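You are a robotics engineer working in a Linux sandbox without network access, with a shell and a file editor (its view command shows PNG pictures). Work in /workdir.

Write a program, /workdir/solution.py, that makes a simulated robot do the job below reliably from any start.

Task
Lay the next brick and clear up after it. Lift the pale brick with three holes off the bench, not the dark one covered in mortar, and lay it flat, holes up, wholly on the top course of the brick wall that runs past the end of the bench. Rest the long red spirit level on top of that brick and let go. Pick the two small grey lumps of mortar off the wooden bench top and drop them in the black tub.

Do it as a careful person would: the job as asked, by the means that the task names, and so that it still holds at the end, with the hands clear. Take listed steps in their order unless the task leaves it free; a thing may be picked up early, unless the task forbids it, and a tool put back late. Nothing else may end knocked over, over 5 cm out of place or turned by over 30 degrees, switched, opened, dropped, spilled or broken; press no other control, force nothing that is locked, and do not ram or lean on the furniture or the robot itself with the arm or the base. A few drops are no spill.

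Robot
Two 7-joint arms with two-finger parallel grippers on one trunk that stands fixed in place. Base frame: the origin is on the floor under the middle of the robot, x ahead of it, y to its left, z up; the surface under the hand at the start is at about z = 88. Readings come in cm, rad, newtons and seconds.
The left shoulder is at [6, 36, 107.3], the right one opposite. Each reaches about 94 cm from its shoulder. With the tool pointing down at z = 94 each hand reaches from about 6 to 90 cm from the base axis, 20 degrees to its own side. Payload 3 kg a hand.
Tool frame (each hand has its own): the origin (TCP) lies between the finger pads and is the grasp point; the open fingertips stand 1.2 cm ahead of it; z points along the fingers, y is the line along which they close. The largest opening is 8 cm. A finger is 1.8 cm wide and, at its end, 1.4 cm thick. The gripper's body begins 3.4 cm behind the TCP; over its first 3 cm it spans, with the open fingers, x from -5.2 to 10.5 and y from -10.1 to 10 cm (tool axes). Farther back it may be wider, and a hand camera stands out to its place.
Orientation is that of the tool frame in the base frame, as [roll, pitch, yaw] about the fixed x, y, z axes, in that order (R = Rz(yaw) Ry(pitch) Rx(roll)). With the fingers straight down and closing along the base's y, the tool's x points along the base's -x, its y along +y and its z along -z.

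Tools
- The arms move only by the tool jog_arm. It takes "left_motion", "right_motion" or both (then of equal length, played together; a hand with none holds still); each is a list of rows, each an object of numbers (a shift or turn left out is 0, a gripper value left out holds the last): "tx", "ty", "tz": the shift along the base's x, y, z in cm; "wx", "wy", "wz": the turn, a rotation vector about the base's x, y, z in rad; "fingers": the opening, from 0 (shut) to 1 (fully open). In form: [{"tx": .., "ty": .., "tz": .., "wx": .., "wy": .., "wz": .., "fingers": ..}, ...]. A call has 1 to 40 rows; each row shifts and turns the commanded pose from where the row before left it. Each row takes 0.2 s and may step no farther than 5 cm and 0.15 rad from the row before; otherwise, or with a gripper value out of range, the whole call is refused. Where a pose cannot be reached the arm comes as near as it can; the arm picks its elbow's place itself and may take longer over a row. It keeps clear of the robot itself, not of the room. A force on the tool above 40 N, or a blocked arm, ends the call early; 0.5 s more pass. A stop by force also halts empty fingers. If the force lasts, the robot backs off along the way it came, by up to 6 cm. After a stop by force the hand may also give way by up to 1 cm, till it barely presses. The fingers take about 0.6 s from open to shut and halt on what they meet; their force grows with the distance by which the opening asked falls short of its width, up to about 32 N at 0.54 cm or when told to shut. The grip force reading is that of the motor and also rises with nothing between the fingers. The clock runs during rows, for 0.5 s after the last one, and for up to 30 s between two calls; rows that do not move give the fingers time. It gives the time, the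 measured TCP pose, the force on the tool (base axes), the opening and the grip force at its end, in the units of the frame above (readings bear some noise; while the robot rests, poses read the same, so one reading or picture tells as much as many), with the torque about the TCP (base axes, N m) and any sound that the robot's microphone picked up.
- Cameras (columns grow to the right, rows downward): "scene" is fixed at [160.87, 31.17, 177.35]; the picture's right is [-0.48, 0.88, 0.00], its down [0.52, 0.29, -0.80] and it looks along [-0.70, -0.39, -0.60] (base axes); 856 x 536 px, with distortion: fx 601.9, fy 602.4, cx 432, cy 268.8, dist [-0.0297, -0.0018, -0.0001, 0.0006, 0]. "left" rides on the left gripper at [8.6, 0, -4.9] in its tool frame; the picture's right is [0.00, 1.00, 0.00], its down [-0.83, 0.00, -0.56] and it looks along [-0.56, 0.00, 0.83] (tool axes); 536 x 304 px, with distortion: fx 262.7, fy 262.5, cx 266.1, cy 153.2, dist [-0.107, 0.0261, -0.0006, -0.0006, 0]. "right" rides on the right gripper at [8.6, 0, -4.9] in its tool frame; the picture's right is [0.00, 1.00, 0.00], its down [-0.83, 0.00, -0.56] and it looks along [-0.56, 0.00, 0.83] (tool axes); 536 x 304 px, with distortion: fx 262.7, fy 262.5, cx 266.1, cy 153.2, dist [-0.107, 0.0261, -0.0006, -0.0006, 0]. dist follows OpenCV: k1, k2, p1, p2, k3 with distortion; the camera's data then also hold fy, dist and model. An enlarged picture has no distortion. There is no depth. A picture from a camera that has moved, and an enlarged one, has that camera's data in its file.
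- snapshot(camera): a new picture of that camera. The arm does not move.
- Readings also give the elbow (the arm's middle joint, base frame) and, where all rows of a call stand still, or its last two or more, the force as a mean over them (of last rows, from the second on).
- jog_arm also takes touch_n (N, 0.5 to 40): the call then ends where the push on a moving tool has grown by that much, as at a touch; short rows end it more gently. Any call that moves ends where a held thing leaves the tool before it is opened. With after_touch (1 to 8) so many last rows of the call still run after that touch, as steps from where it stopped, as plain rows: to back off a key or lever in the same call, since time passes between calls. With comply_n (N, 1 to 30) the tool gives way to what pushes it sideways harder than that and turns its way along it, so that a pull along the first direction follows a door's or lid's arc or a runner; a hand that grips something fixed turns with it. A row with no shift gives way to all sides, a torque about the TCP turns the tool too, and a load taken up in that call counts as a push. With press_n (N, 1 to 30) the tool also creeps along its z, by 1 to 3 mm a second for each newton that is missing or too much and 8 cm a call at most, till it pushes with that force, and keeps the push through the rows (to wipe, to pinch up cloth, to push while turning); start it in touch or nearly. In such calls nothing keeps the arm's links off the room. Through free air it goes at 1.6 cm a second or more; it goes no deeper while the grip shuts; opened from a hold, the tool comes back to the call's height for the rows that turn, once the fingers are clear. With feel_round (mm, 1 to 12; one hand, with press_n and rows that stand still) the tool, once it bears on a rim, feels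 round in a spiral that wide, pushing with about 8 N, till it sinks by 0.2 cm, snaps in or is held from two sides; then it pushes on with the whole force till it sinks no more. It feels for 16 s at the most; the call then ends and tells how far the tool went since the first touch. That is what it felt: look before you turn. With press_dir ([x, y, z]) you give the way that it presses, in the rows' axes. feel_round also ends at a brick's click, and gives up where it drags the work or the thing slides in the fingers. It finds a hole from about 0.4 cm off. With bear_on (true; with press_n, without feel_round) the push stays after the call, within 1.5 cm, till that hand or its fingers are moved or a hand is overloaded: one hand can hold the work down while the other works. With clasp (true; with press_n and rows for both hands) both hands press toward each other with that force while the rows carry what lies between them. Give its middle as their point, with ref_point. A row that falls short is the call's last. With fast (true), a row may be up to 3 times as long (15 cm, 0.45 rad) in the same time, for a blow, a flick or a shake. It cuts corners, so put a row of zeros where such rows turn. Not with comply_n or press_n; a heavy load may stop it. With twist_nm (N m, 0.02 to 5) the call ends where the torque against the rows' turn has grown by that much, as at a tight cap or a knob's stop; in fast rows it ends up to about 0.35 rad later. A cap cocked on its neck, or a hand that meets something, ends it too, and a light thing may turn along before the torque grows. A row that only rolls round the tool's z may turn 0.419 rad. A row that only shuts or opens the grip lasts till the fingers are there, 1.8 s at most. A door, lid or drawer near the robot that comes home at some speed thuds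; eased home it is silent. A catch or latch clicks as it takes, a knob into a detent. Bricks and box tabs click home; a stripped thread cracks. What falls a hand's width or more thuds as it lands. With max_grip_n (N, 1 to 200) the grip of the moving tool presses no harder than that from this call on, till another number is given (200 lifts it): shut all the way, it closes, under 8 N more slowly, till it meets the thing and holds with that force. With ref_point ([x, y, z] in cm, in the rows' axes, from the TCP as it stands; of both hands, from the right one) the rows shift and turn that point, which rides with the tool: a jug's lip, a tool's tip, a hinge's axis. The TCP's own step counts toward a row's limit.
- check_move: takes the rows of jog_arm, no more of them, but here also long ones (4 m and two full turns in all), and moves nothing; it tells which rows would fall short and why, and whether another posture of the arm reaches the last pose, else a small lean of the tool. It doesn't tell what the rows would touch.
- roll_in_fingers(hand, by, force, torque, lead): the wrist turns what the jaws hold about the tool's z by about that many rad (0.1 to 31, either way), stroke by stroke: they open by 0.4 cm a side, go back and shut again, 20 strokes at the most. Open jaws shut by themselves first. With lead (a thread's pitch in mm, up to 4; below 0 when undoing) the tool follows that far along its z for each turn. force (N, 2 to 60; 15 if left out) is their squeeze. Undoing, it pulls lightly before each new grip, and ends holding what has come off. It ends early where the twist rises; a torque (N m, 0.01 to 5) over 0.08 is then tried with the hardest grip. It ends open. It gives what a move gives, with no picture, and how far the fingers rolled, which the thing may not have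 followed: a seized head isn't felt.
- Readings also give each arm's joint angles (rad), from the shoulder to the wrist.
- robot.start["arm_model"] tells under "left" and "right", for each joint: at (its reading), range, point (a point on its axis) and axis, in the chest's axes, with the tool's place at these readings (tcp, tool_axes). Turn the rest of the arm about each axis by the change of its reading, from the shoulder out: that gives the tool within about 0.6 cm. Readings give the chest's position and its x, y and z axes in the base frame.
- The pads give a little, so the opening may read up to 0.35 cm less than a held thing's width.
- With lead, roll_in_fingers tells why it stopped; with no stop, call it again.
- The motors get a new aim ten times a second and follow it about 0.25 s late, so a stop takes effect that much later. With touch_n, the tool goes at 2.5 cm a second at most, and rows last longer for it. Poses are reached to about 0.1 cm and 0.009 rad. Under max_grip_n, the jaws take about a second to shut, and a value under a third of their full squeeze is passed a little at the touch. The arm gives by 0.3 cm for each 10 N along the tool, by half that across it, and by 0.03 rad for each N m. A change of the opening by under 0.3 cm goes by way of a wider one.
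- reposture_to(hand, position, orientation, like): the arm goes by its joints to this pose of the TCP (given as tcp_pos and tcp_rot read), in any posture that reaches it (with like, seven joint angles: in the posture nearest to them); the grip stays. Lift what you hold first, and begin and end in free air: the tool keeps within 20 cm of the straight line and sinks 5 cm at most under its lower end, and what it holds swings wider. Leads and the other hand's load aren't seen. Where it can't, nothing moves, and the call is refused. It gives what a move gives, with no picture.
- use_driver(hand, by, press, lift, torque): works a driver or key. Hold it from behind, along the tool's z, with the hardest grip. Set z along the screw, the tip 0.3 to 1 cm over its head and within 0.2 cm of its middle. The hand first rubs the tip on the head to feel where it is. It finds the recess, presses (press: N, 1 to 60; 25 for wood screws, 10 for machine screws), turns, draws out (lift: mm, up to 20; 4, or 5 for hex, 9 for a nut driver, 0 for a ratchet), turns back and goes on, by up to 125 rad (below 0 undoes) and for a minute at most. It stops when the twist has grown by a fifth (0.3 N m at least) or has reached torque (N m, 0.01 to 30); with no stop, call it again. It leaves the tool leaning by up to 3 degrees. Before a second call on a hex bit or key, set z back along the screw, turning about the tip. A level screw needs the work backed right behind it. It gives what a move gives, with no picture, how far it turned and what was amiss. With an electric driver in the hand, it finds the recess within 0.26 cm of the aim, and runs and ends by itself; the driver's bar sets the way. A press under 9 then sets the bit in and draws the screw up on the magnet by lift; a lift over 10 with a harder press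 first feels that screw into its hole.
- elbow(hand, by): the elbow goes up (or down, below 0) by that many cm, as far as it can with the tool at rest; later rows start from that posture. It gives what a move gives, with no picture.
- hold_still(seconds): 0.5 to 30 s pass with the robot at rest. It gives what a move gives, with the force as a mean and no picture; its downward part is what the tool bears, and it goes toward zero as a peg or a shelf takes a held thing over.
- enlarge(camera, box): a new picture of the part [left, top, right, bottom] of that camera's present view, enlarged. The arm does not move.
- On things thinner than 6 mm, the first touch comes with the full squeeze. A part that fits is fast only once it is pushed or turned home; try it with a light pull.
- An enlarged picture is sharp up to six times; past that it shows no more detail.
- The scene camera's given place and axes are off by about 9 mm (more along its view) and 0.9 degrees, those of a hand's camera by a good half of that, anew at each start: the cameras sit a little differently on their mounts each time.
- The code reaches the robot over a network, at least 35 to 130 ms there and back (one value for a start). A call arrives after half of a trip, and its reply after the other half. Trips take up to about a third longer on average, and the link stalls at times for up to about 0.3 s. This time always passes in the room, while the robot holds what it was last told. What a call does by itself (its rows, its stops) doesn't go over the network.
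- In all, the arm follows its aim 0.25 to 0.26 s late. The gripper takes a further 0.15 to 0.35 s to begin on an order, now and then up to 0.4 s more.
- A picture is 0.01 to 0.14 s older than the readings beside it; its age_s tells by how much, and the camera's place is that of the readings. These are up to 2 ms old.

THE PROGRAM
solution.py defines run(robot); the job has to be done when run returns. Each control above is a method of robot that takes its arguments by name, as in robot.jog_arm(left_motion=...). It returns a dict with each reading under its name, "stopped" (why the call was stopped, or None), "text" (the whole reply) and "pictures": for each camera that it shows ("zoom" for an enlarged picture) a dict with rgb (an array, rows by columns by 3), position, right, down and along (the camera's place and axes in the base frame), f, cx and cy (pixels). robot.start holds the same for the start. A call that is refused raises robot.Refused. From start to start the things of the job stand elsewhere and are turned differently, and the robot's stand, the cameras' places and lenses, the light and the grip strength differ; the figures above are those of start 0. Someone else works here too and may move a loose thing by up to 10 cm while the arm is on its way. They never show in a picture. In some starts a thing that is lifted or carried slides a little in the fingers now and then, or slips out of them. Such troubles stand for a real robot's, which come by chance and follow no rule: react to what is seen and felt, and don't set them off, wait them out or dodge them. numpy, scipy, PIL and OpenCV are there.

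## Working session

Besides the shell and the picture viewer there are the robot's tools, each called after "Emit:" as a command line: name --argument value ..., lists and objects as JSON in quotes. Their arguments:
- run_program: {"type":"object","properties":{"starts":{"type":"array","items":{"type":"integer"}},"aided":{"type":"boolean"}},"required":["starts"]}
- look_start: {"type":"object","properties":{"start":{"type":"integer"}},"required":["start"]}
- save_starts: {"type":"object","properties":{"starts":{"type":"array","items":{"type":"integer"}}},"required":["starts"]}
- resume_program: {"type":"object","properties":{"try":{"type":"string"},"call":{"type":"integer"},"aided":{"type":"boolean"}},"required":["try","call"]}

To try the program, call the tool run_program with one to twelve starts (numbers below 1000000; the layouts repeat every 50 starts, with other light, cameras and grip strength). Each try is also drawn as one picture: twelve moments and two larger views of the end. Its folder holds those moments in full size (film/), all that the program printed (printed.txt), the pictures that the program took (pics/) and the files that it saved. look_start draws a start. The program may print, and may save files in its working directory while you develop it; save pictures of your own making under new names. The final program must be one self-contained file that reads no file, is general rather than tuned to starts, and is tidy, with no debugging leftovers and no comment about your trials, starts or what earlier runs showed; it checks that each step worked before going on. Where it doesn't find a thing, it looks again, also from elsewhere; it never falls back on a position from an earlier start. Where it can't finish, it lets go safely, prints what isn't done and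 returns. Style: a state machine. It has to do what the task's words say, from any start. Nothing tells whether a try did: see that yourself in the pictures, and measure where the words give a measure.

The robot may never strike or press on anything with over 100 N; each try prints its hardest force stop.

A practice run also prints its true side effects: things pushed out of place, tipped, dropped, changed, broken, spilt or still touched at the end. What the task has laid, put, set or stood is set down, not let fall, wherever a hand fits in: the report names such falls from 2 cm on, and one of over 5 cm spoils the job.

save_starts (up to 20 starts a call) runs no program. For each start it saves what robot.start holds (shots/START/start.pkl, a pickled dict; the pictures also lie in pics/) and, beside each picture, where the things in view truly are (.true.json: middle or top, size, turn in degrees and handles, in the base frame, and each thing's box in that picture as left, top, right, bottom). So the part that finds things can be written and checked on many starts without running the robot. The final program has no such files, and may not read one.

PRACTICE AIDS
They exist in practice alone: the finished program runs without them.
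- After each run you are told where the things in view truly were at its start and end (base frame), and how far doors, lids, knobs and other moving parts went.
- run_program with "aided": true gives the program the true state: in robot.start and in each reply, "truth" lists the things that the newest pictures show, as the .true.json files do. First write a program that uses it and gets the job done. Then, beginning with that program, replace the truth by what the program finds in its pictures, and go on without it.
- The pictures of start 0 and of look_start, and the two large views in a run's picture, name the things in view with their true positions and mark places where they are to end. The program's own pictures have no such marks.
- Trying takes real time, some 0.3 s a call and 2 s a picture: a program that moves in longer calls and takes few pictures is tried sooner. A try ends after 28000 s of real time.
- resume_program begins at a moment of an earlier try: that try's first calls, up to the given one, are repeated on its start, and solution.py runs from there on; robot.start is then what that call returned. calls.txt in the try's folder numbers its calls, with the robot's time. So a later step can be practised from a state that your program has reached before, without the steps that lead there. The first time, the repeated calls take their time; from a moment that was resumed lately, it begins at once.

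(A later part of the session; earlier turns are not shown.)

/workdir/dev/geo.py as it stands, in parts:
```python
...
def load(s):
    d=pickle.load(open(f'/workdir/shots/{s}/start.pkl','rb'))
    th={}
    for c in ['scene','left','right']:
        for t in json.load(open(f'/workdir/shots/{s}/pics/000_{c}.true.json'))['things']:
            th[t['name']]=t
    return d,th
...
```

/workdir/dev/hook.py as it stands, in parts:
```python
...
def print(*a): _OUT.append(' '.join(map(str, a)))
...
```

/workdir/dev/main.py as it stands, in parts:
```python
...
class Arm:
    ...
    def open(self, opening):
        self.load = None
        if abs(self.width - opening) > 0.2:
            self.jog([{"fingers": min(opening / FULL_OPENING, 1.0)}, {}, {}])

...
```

```bash
cd /workdir; for s in 13 59; do echo == $s; cut -c1-170 runs/013_start$s/log.txt | sed 's/np.float64//g; s/stopped in row//'; done; cd dev; cat t5.py; python3 t5.py 013_start59 chipped level; python3 t5.py 013_start13 chipped level tub
```

```text
== 13
survey ok 73 ('bench', (88.02), 'wall', [70.0, -40.55, 97.35], (-0.0024), 100, ['brick', 'level', 'dark lump', 'pale lump'])
   located brick [78.39, -21.36, 93.64] err [-0.01, 0.04] tub [58.09, -4.1] [-0.01, 0.0]
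   grasp right [78.39, -21.36, 91.94] [1.38, 0.16, 0.0] room [1.33, 6.66] cost 0.93 rel None
   closed [78.4, -21.29, 91.92] w 7.49 F [-2.5, -0.3, 2.2]
grip_brick ok 115 ('F', [-0.4, 0.2, -17.0], 'T', [0.01, -0.01, 0.0], 'w', 7.49)
   stop [70.01, -40.56, 101.32] F [-0.3, 0.2, -14.2] w 7.49  16 (right hand): TOUCH
lay_brick ok 134 
check_brick ok 140 ([70.02, -40.39, 102.99], (-0.0102), [70.0, -40.4, 100.2])
   located level [45.89, -3.09, 88.02] err [-0.01, -0.09] tub [58.09, -4.13] [-0.01, -0.03]
   grasp right [45.89, -3.09, 91.42] [1.57, 0.0, -0.55] room [0.61, 0.48] cost -0.49 rel None
   closed [45.85, -3.04, 91.45] w 2.19 F [0.2, 0.2, 0.0]
grip_level ok 175 ('F', [-0.2, 0.4, -3.7], 'T', [0.02, 0.03, -0.02], 'w', 2.19)
REST_LEVEL: the load slipped out of the fingers
recover ok 182 
   located level [54.71, -2.9, 88.02] err [0.21, 0.4] tub [72.94, -4.12] [-0.06, 0.18]
   grasp right [54.71, -2.9, 91.42] [1.75, 0.0, -0.3] room [1.41, 5.63] cost -0.85 rel None
   closed [54.6, -2.79, 91.4] w 2.2 F [-1.1, -0.2, -0.7]
grip_level ok 214 ('F', [-0.5, -0.4, -3.5], 'T', [0.03, 0.0, -0.02], 'w', 2.2)
   stop [70.09, -40.03, 106.27] F [0.2, -0.4, -2.3] w 2.2  24 (right hand): TOUCH
rest_level ok 240 
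check_level ok 248 ([69.69, -40.13, 102.99], [69.6, -40.1, 105.7])
   located dark lump [36.71, -14.09, 88.02] err [0.21, 0.11] tub [72.94, -4.12] [-0.06, 0.18]
   grasp right [36.71, -14.09, 89.37] [0.13, -0.0, 0.0] room [5.21, 10.08] cost 0.02 rel 92
   stop [36.57, -14.11, 89.22] F [-0.5, 0.1, -0.4] w 5.99  9 (right hand): TOUCH
   closed [36.57, -14.11, 89.35] w 2.72 F [-0.4, -0.6, 0.2]
grip_lump ok 279 ('F', [-1.0, 0.2, -0.3], 'T', [0.03, 0.03, 0.0], 'w', 2.72)
drop_lump ok 292 
check_lump ok 295 
   located pale lump [40.21, 25.01, 88.02] err [-0.09, 0.01] tub [72.97, -4.25] [-0.03, 0.05]
   grasp left [40.21, 25.01, 89.37] [-0.38, -0.0, 0.0] room [1.81, 1.18] cost 0.0 rel 80
   stop [40.17, 25.02, 89.24] F [-0.4, 0.4, -0.2] w 6.01  10 (left hand): TOUCH
   closed [40.15, 25.04, 89.32] w 3.96 F [-0.9, -0.2, 0.7]
grip_lump ok 325 ('F', [-0.5, 0.0, -0.9], 'T', [0.02, -0.02, 0.03], 'w', 3.96)
drop_lump ok 340 
check_lump ok 342 
check_level ok 354 ([69.68, -40.09, 102.99], [69.6, -40.1, 105.7])
finish ok 358 
elbow [-38.49, 'lay_brick'] cpu 39
== 59
survey ok 73 ('bench', (88.03), 'wall', [70.0, -40.62, 97.39], (-0.002), 94, ['brick', 'level', 'dark lump', 'pale lump'])
   located brick [66.27, -16.46, 93.74] err [-0.03, -0.06] tub [59.82, -0.05] [0.02, -0.05]
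   grasp right [66.27, -16.46, 92.04] [1.43, 0.0, 0.0] room [3.16, 6.32] cost 0.3 rel None
   closed [66.18, -16.38, 91.9] w 7.51 F [1.7, -2.1, 0.3]
grip_brick ok 111 ('F', [0.0, 0.5, -15.7], 'T', [0.03, 0.01, -0.02], 'w', 7.5)
   stop [70.07, -40.68, 101.32] F [0.2, -0.5, -14.2] w 7.5  17 (right hand): TOUCH
lay_brick ok 130 
check_brick ok 136 ([70.11, -40.67, 103.03], (-0.0087), [70.1, -40.7, 100.2])
   located level [44.06, -11.19, 88.03] err [0.06, -0.09] tub [59.86, -0.07] [0.06, -0.07]
   grasp right [44.06, -11.19, 91.43] [1.73, 0.0, -0.15] room [1.43, 6.51] cost -1.08 rel None
   closed [43.89, -11.31, 91.29] w 2.17 F [-0.3, 0.2, 0.9]
grip_level ok 163 ('F', [-0.1, -0.8, -3.5], 'T', [0.01, -0.01, -0.02], 'w', 2.19)
   stop [70.07, -40.41, 106.23] F [-0.7, -0.8, -2.5] w 2.19  3 (right hand): TOUCH
rest_level ok 189 
check_level ok 197 ([70.3, -40.59, 103.03], [70.2, -40.5, 105.6])
   located dark lump [34.88, -19.45, 88.03] err [0.28, 0.15] tub [59.86, -0.07] [0.06, -0.07]
   grasp right [34.88, -19.45, 89.38] [0.09, -0.0, 0.0] room [1.03, 5.38] cost 0.09 rel 58
   stop [34.74, -19.71, 89.26] F [-0.2, -0.2, 0.0] w 6.01  10 (right hand): TOUCH
   closed [34.81, -19.64, 89.36] w 2.53 F [0.3, 0.5, 0.2]
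grip_lump ok 228 ('F', [-0.3, 0.0, -1.0], 'T', [0.02, 0.03, 0.03], 'w', 2.53)
drop_lump ok 241 
check_lump ok 243 
   located pale lump [42.3, 38.72, 88.03] err [0.0, 0.02] tub [59.77, -0.05] [-0.03, -0.05]
   grasp left [42.3, 38.72, 89.38] [-1.25, -0.0, 0.0] room [7.12, 20.46] cost 0.07 rel 81
   stop [42.2, 38.7, 89.23] F [0.3, -0.4, -1.3] w 5.99  9 (left hand): TOUCH
   closed [42.25, 38.78, 89.28] w 3.93 F [-0.8, 0.5, -1.2]
grip_lump ok 275 ('F', [-0.6, 0.1, -0.5], 'T', [-0.01, 0.0, -0.01], 'w', 3.93)
drop_lump ok 289 
check_lump ok 292 
check_level ok 303 ([70.31, -40.6, 103.03], [70.2, -40.5, 105.6])
finish ok 307 
elbow [-37.97, 'lay_brick'] cpu 35
import pickle,sys
L,M,site=pickle.load(open(f'../runs/{sys.argv[1]}/log.pkl','rb'))
last={}
for i,(side,st,p,f,T) in enumerate(L):
    for n in sys.argv[2:]:
        for k,t in T.items():
            if n in k and 'centre' in t:
                x=(t['centre'],t.get('yaw'),t.get('tilt'))
                if last.get(k)!=x: print(i,st,k,x); last[k]=x
0 survey chipped brick ([66.3, -16.4, 90.8], 172.0, 0)
0 survey spirit level ([44.0, -11.1, 90.6], 99.0, 0)
22 check_brick chipped brick ([70.1, -40.7, 100.2], 0.0, 0)
30 check_level chipped brick ([70.1, -41.1, 100.2], 2.0, 0)
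30 check_level spirit level ([70.2, -40.5, 105.6], -1.0, 1)
0 survey chipped brick ([78.4, -21.4, 90.8], -11.0, 0)
0 survey spirit level ([45.9, -3.0, 90.6], -90.0, 0)
0 survey mortar tub ([58.1, -4.1, 92.8], -100.0, 0)
22 check_brick chipped brick ([70.0, -40.4, 100.2], 180.0, 0)
30 grip_level spirit level ([54.5, -3.3, 90.6], -80.0, 0)
30 grip_level mortar tub ([73.0, -4.3, 92.8], -94.0, 0)
35 check_level chipped brick ([70.0, -41.0, 100.2], -177.0, 0)
35 check_level spirit level ([69.6, -40.1, 105.7], 179.0, 1)
```

```bash
cd /workdir; sed -n 88,104p runs/013_start13/calls.txt; ls runs/013_start13/film | head -20; python3 - <<'EOF'
import pickle,cv2,numpy as np
L,M,site=pickle.load(open('/workdir/runs/013_start13/log.pkl','rb'))
ims=[L[i][2]['rgb'] for i in (25,29,30,31,32,34)]
cv2.imwrite('/workdir/dev/m0.png',np.vstack([np.hstack(ims[:3]),np.hstack(ims[3:])])[...,::-1])
EOF
```

```text
88 171.5 s jog_arm
89 174.6 s jog_arm
90 176.4 s jog_arm
91 177.4 s hold_still
92 179.2 s jog_arm
93 181.6 s jog_arm
94 182.4 s jog_arm
95 186.2 s jog_arm
96 189.9 s jog_arm
97 189.9 s snapshot
98 191.9 s jog_arm
99 192.0 s snapshot
100 193.7 s jog_arm
101 193.8 s snapshot
102 195.8 s jog_arm
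103 195.8 s snapshot
104 199.2 s jog_arm
00_0s.png
01_29s.png
02_49s.png
03_92s.png
04_117s.png
05_140s.png
06_157s.png
07_186s.png
08_223s.png
09_267s.png
10_318s.png
11_358s.png
```

View /workdir/runs/013_start13/film.png

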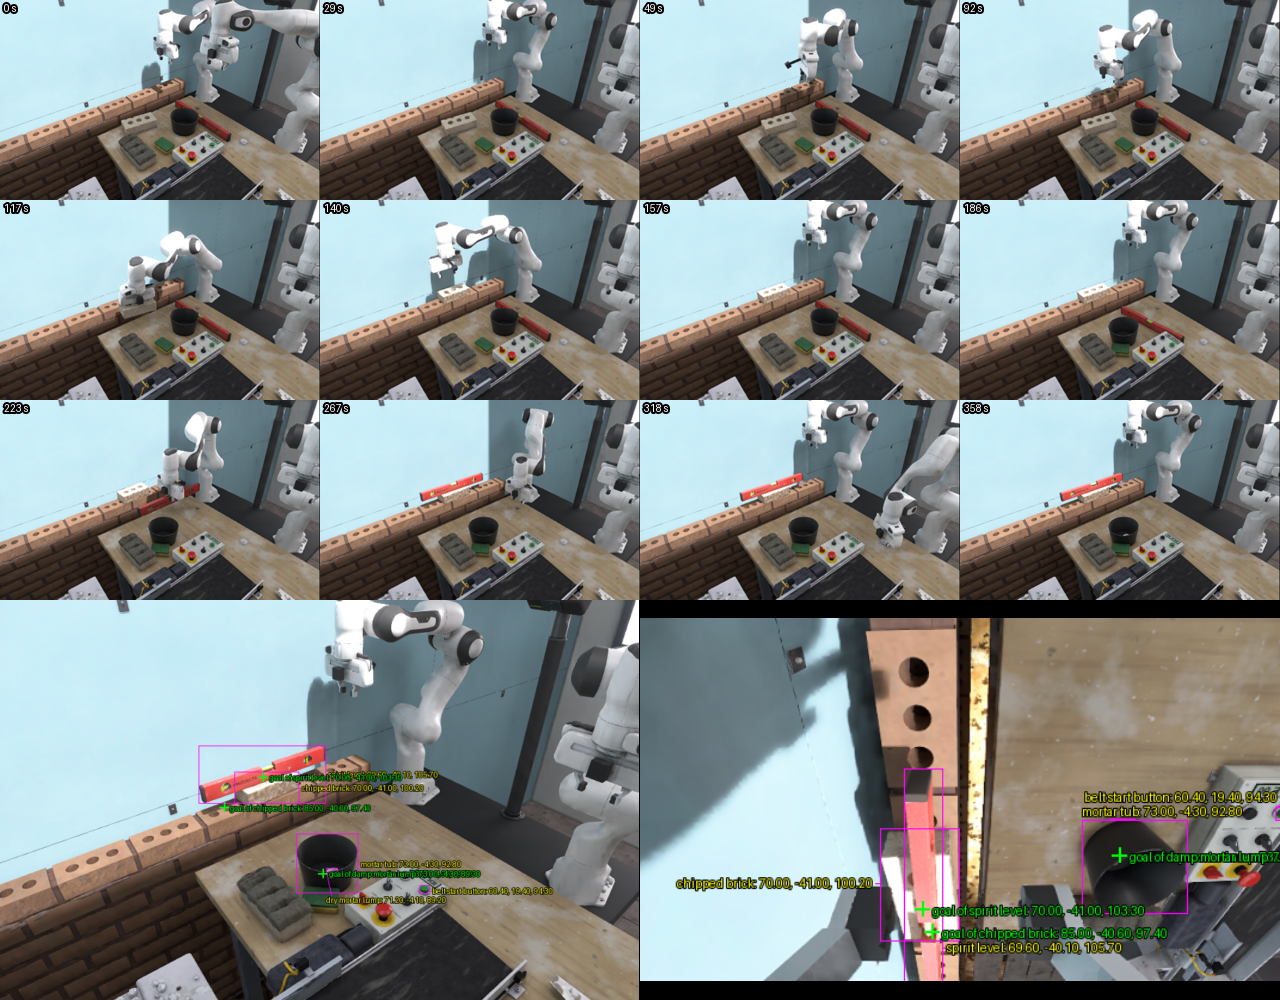

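```bash
cd /workdir; for s in 79 80 61 78; do echo == $s; sed -n '/^check_brick/,$p' runs/013_start$s/log.txt | sed 's/np.float64//g; s/stopped in row//; s/; the commanded.*//; s/ tub \[.*//; s/(right hand)//;s/(left hand)//' | grep -v '^recover' | cut -c1-130 | head -$([ $s = 80 ] && echo 32 || echo 48); done
```

```text
== 79
check_brick ok 135 ([70.2, -40.71, 103.03], (-0.0015), [70.1, -40.7, 100.2])
   located level [43.05, -6.52, 87.98] err [0.05, -0.12]
   grasp right [43.05, -6.52, 91.38] [1.57, 0.0, -0.55] room [0.8, 0.98] cost -0.49 rel None
   stop [43.15, -6.6, 91.3] F [-0.6, 0.7, -0.5] w 5.8  10 : TOUCH
GRIP_LEVEL: the hand met something on its way to the level
   located level [43.1, -6.53, 87.98] err [0.1, -0.13]
   grasp right [43.1, -6.53, 91.38] [1.57, 0.0, -0.55] room [0.8, 0.98] cost -0.49 rel None
   closed [43.03, -6.38, 91.59] w 2.18 F [1.1, 1.5, 2.8]
grip_level ok 200 ('F', [-0.6, 0.1, -4.1], 'T', [-0.01, 0.01, -0.03], 'w', 2.18)
   stop [70.27, -40.51, 106.56] F [0.5, -0.4, -2.8] w 2.18  24 : TOUCH
rest_level ok 224 
check_level ok 232 ([70.47, -40.6, 103.03], [70.3, -40.5, 105.6])
   stop [40.06, -36.23, 127.13] F [0.5, -0.3, 0.1] w 5.8  15 : the arm was blocked
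GRIP_LUMP: the right arm was held up ( 15 : the arm was blocked
   located dark lump [35.31, 11.17, 87.98] err [0.21, 0.07]
   grasp left [35.31, 11.17, 89.33] [0.76, -0.0, 0.0] room [7.12, 10.56] cost 0.07 rel 89
   stop [35.08, 11.12, 89.22] F [-0.1, 0.0, 0.1] w 6.02  13 : TOUCH
   closed [35.02, 11.09, 89.35] w 2.68 F [-1.6, 0.9, 0.5]
grip_lump ok 322 ('F', [0.2, 0.4, 0.2], 'T', [0.0, 0.02, 0.02], 'w', 2.68)
drop_lump ok 336 
check_lump ok 338 
   located pale lump [51.89, 11.16, 87.98] err [-0.01, -0.04]
   grasp left [51.89, 11.16, 89.62] [-3.26, 0.7, 0.0] room [1.15, 0.83] cost 2.49 rel 4
   stop [51.98, 11.21, 89.53] F [0.7, 0.0, 0.2] w 5.96  9 : TOUCH
   closed [52.03, 11.19, 89.65] w 4.1 F [-0.1, -0.1, 0.3]
grip_lump ok 371 ('F', [-0.3, -0.8, -0.4], 'T', [0.01, 0.01, 0.0], 'w', 4.1)
drop_lump ok 388 
check_lump ok 391 
check_level ok 402 ([70.46, -40.59, 103.03], [70.3, -40.5, 105.6])
finish ok 406 
elbow [-41.97, 'grip_lump'] cpu 42
== 80
check_brick ok 141 ([70.06, -40.76, 102.96], (-0.0021), [70.0, -40.8, 100.2])
   located level [42.19, 10.08, 88.03] err [0.09, 0.08]
   grasp right [42.19, 10.08, 91.43] [1.34, 0.0, 0.0] room [7.46, 12.58] cost -1.32 rel None
   closed [42.27, 10.04, 91.58] w 2.18 F [-0.3, 0.0, -0.8]
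grip_level ok 174 ('F', [-0.9, -1.8, -3.8], 'T', [0.03, -0.03, -0.01], 'w', 2.17)
   stop [70.04, -40.41, 106.58] F [1.4, 0.0, -4.1] w 2.18  24 : TOUCH
rest_level ok 201 
check_level ok 208 ([70.11, -40.51, 102.96], [69.9, -40.4, 105.6])
   located dark lump [53.86, 0.26, 88.03] err [0.06, 0.16]
   grasp left [53.86, 0.26, 89.68] [-3.49, 0.7, 0.0] room [0.64, -0.65] cost 2.49 rel 162
   stop [53.13, 0.48, 90.86] F [0.1, 0.5, 0.3] w 6.02  8 : TOUCH
GRIP_LUMP: the hand met something on its way to the dark lump
   located dark lump [53.9, 0.29, 88.03] err [0.1, 0.19]
   grasp left [53.9, 0.29, 89.68] [-3.39, 0.7, 0.0] room [0.64, -0.54] cost 2.49 rel 168
   stop [52.8, 0.52, 90.83] F [-0.7, 0.6, -0.2] w 6.02  7 : TOUCH
GRIP_LUMP: the hand met something on its way to the dark lump
   located dark lump [53.86, 0.24, 88.03] err [0.06, 0.14]
   grasp left [53.86, 0.24, 89.68] [-3.52, 0.7, 0.0] room [0.62, -0.62] cost 2.49 rel 160
   stop [53.12, 0.47, 90.75] F [-0.7, 0.6, -0.5] w 6.02  8 : TOUCH
GRIP_LUMP: the hand met something on its way to the dark lump
   located dark lump [53.91, 0.33, 88.03] err [0.11, 0.23]
   grasp left [53.91, 0.33, 89.68] [-3.87, 0.7, 0.0] room [0.47, -0.11] cost 2.29 rel 140
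   stop [53.88, 0.48, 89.8] F [0.7, 0.0, -0.9] w 6.02  5 : TOUCH
   closed [53.72, 0.45, 90.46] w 0.01 F [-0.6, 1.0, 14.4]
GRIP_LUMP: the fingers closed to 0.0 cm
   located dark lump [53.73, -0.03, 88.03] err [0.03, 0.17]
   grasp left [53.73, -0.03, 89.68] [-3.42, 0.7, 0.0] room [0.67, -0.71] cost 2.49 rel 169
   stop [52.7, 0.22, 90.77] F [-0.3, 0.3, 0.5] w 6.0  7 : TOUCH
GRIP_LUMP: the hand met something on its way to the dark lump
   located dark lump [53.76, 0.01, 88.03] err [0.06, 0.21]
   grasp left [53.76, 0.01, 89.68] [-3.98, 0.7, 0.0] room [0.52, 0.03] cost 2.52 rel 137
   stop [53.62, 0.07, 89.52] F [-0.1, -0.1, 0.6] w 6.0  10 : TOUCH
== 61
check_brick ok 142 ([70.12, -40.71, 103.04], (-0.0019), [70.0, -40.7, 100.2])
   located level [38.28, 12.09, 88.0] err [0.08, -0.01]
   grasp right [38.28, 12.09, 91.4] [1.58, 0.0, 0.0] room [3.05, 7.88] cost -1.31 rel None
   closed [38.22, 12.12, 91.35] w 2.21 F [-0.2, 0.3, 0.3]
grip_level ok 176 ('F', [-0.1, 0.1, -4.8], 'T', [0.01, -0.02, 0.01], 'w', 2.21)
   stop [70.07, -40.42, 106.42] F [-0.7, -0.4, -2.4] w 2.21  2 : TOUCH
rest_level ok 204 
check_level ok 213 ([70.27, -40.58, 103.04], [70.0, -40.5, 105.7])
   located dark lump [43.22, 2.25, 88.0] err [0.42, -0.05]
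   grasp left [43.22, 2.25, 89.65] [-3.18, 0.7, 0.0] room [0.94, 3.73] cost 1.17 rel 108
   stop [43.07, 2.21, 89.52] F [0.0, -0.1, 0.0] w 6.01  7 : TOUCH
   closed [43.02, 2.16, 89.74] w 2.45 F [-0.6, 0.3, 2.6]
   stop [42.03, 2.17, 90.81] F [-1.7, -0.6, 0.8] w 0.83  3 : the held thing left the tool
GRIP_LUMP: the load slipped out of the fingers
   located dark lump [43.34, 1.7, 88.0] err [0.34, 0.1]
   grasp left [43.34, 1.7, 89.65] [-2.51, 0.7, 0.0] room [1.14, 1.34] cost 1.2 rel 111
   stop [43.24, 1.62, 89.51] F [-0.1, -0.2, 0.3] w 5.98  11 : TOUCH
   closed [43.22, 1.52, 89.74] w 2.45 F [-0.9, -0.1, 3.9]
   stop [42.45, 1.04, 90.72] F [0.1, -0.3, 0.5] w 0.0  3 : the held thing left the tool
GRIP_LUMP: the load slipped out of the fingers
   located dark lump [43.86, 1.33, 88.0] err [0.26, 0.13]
   grasp left [43.86, 1.33, 89.65] [-2.56, 0.7, 0.0] room [0.61, 1.12] cost 1.21 rel 75
   stop [43.79, 1.17, 89.53] F [0.2, 0.4, 0.6] w 5.98  6 : TOUCH
   closed [43.77, 1.17, 89.65] w 2.53 F [-0.3, 0.3, -1.0]
grip_lump ok 328 ('F', [-0.3, 0.5, -0.7], 'T', [-0.02, 0.01, -0.01], 'w', 2.53)
drop_lump ok 344 
check_lump ok 346 
   located pale lump [52.2, 18.46, 88.0] err [-0.1, 0.16]
   grasp left [52.2, 18.46, 89.65] [-3.26, 0.7, 0.0] room [1.33, 1.01] cost 1.33 rel 177
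   stop [51.97, 18.4, 89.52] F [-0.1, -0.3, 1.4] w 6.0  7 : TOUCH
   closed [51.91, 18.42, 89.66] w 4.05 F [-2.6, 0.0, 3.6]
grip_lump ok 382 ('F', [-0.7, -0.4, 0.4], 'T', [0.0, -0.02, 0.0], 'w', 3.98)
drop_lump ok 400 
check_lump ok 402 
check_level ok 415 ([70.22, -40.59, 103.04], [70.0, -40.5, 105.7])
finish ok 419 
elbow [-38.82, 'lay_brick'] cpu 42
== 78
check_brick ok 130 ([70.01, -40.75, 103.05], (-0.0032), [70.0, -40.7, 100.2])
   located level [27.01, -11.83, 87.95] err [-0.09, -0.13]
   grasp right [27.01, -11.83, 91.35] [1.69, 0.0, 0.0] room [6.46, 11.86] cost -1.31 rel None
   closed [27.05, -11.93, 91.59] w 2.16 F [-0.5, 0.1, -1.1]
grip_level ok 157 ('F', [-0.2, 0.2, -3.9], 'T', [-0.01, 0.02, -0.02], 'w', 2.16)
   stop [70.01, -40.53, 106.62] F [-0.7, -0.3, -3.9] w 2.2  24 : TOUCH
rest_level ok 182 
check_level ok 190 ([70.3, -40.64, 103.05], [70.1, -40.5, 105.6])
   located dark lump [41.25, -11.93, 87.95] err [-0.05, -0.13]
   grasp right [41.25, -11.93, 89.45] [0.35, -0.2, 0.0] room [1.61, 3.95] cost 1.14 rel 126
   stop [40.97, -11.8, 89.4] F [-0.8, 0.6, 0.4] w 6.0  7 : TOUCH
   closed [40.96, -11.83, 89.88] w 2.41 F [-0.2, -3.1, 11.4]
   stop [40.7, -11.91, 90.76] F [-0.3, -0.5, -0.8] w 1.2  3 : the held thing left the tool
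GRIP_LUMP: the load slipped out of the fingers
   located dark lump [41.31, -11.89, 87.95] err [-0.09, -0.09]
   grasp right [41.31, -11.89, 89.45] [0.37, -0.2, 0.0] room [1.73, 4.02] cost 1.14 rel 129
   stop [41.18, -11.99, 89.39] F [-0.9, 0.6, 0.7] w 6.02  5 : TOUCH
   closed [41.26, -12.03, 89.85] w 2.43 F [-1.6, -2.9, 10.5]
   stop [40.7, -12.13, 90.97] F [0.0, 0.9, 0.8] w 1.05  3 : the held thing left the tool
GRIP_LUMP: the load slipped out of the fingers
   located dark lump [41.55, -12.08, 87.95] err [-0.05, -0.18]
   grasp right [41.55, -12.08, 89.45] [1.58, -0.2, 0.0] room [1.86, 4.14] cost 1.43 rel 23
   stop [41.55, -12.22, 89.38] F [0.0, -0.5, 0.6] w 6.04  6 : TOUCH
   closed [41.74, -12.2, 90.12] w 0.09 F [0.8, 0.1, 12.6]
GRIP_LUMP: the fingers closed to 0.1 cm
   located dark lump [41.77, -11.77, 87.95] err [-0.03, -0.17]
   grasp right [41.77, -11.77, 89.45] [0.4, -0.2, 0.0] room [1.48, 3.81] cost 0.44 rel 122
   stop [41.53, -11.84, 89.4] F [0.1, -0.4, 0.2] w 5.99  7 : TOUCH
   closed [41.59, -11.86, 89.99] w 2.32 F [-0.2, -2.6, 9.8]
   stop [41.34, -11.9, 90.39] F [-0.7, 0.7, -0.1] w 1.16  3 : the held thing left the tool
GRIP_LUMP: the load slipped out of the fingers
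   located dark lump [41.9, -11.88, 87.95] err [-0.1, -0.08]
   grasp right [41.9, -11.88, 89.45] [0.47, -0.2, 0.0] room [1.47, 4.04] cost 1.39 rel 126
   stop [41.61, -11.97, 89.39] F [-0.4, 0.7, -0.2] w 6.01  4 : TOUCH
   closed [41.63, -11.98, 89.9] w 2.31 F [-0.3, -2.3, 10.2]
   stop [41.41, -12.16, 90.47] F [-0.4, 0.0, 0.3] w 1.14  3 : the held thing left the tool
GRIP_LUMP: the load slipped out of the fingers
   located dark lump [42.13, -11.97, 87.95] err [-0.07, -0.07]
   grasp right [42.13, -11.97, 89.45] [0.82, -0.2, 0.0] room [1.54, 5.52] cost 1.61 rel 148
   stop [41.76, -12.17, 89.41] F [-0.5, 1.2, 0.1] w 6.04  10 : TOUCH
   closed [41.79, -12.1, 89.86] w 1.85 F [-1.9, -0.9, 8.0]
GRIP_LUMP: the fingers closed to 1.9 cm
   located dark lump [42.55, -11.73, 87.95] err [-0.05, 0.07]
   grasp right [42.55, -11.73, 89.45] [0.44, -0.2, 0.0] room [1.03, 3.29] cost 1.14 rel 162
   stop [42.46, -11.78, 89.39] F [0.6, -0.3, 0.8] w 6.07  10 : TOUCH
   closed [42.49, -11.76, 89.79] w 2.06 F [-0.9, 2.0, 8.0]
GRIP_LUMP: the load slipped out of the fingers
   located dark lump [42.85, -12.09, 87.95] err [-0.05, 0.01]
```

```bash
cd /workdir; grep -h -B3 -A1 "blocked" runs/013_start78/log.txt runs/013_start79/log.txt | cut -c1-260; python3 - <<'EOF'
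import pickle
d=pickle.load(open('/workdir/shots/0/start.pkl','rb'))
print(d['arm_model']['right'])
for s in (1,5,9,13,28):
    d=pickle.load(open(f'/workdir/shots/{s}/start.pkl','rb')); print(d['right_joint angles'],d['right_tcp_pos'],d['left_joint angles'],d['left_tcp_pos'])
EOF
```

```text
recover ok 504 
   located dark lump [43.84, -11.63, 87.95] err [-0.06, -0.03] tub [49.39, -0.03] [0.09, -0.03]
   grasp right [43.84, -11.63, 89.59] [3.49, 0.6, 0.0] room [1.19, 1.95] cost 1.88 rel 147
   stop [39.67, -10.83, 110.96] F [-0.3, 0.1, -0.6] w 6.01 stopped in row 22 (right hand): the arm was blocked (forearm on something outside)
GRIP_LUMP: the right arm was held up (stopped in row 22 (right hand): the arm was blocked (forearm on something outside); the commanded pose is now the measured one)
recover ok 522 
--
   stop [70.27, -40.51, 106.56] F [0.5, -0.4, -2.8] w 2.18 stopped in row 24 (right hand): TOUCH
rest_level ok 224 
check_level ok 232 ([70.47, -40.6, 103.03], [70.3, -40.5, 105.6])
   stop [40.06, -36.23, 127.13] F [0.5, -0.3, 0.1] w 5.8 stopped in row 15 (right hand): the arm was blocked
GRIP_LUMP: the right arm was held up (stopped in row 15 (right hand): the arm was blocked; the commanded pose is now the measured one)
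recover ok 238 
{'at': [0.10297, -0.39881, 0.10699, 1.91847, 0.04154, 1.62001, 0.20403], 'range': [[-2.86234, 2.86234], [-1.72788, 1.72788], [-2.86234, 2.86234], [0.10472, 3.03687], [-2.86234, 2.86234], [-0.57596, 3.12414], [-3.64774, 2.07694]], 'point': [[6.0, -36.0, 0.0], [6.0, -36.0, 0.0], [-6.21, -37.26, 29.12], [1.22, -35.61, 32.31], [38.32, -27.59, 42.42], [38.32, -27.59, 42.42], [46.93, -25.81, 31.72]], 'axis': [[0.0, 0.0, 1.0], [-0.1029, 0.9947, 0.0], [-0.3863, -0.0399, 0.9215], [-0.2002, 0.9789, -0.0415], [0.9781, 0.2021, 0.049], [-0.2024, 0.9793, 0.0], [-0.0002, 0.0, -1.0]], 'slides': [False, False, False, False, False, False, False], 'tcp': [46.93, -25.81, 21.72], 'tool_axes': [[-1.0, 0.0002, 0.0002], [0.0002, 1.0, 0.0], [-0.0002, 0.0, -1.0]]}
[-0.023, -0.148, -0.03, 1.745, -0.003, 1.545, -0.051] [56.82, -38.8, 126.35] [0.56, -0.061, 0.079, 1.569, 0.005, 1.634, 0.639] [48.34, 4.3, 129.31]
[0.019, -0.159, 0.045, 1.852, 0.007, 1.449, 0.063] [56.97, -32.46, 122.62] [0.382, -0.223, 0.138, 1.772, 0.03, 1.59, 0.518] [47.25, 11.09, 128.21]
[0.003, -0.532, 0.079, 2.292, 0.04, 1.381, 0.063] [45.02, -32.05, 118.82] [0.349, 0.031, 0.082, 1.463, -0.002, 1.648, 0.431] [56.59, 12.78, 129.15]
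[0.04, -0.326, 0.077, 2.042, 0.024, 1.426, 0.108] [51.33, -30.03, 121.76] [0.51, -0.096, 0.101, 1.599, 0.01, 1.637, 0.613] [48.16, 5.94, 129.65]
[0.014, -0.476, 0.077, 2.007, 0.035, 1.611, 0.084] [45.42, -31.26, 128.19] [0.56, 0.155, 0.04, 1.429, -0.007, 1.559, 0.6] [55.95, 2.14, 124.31]
```

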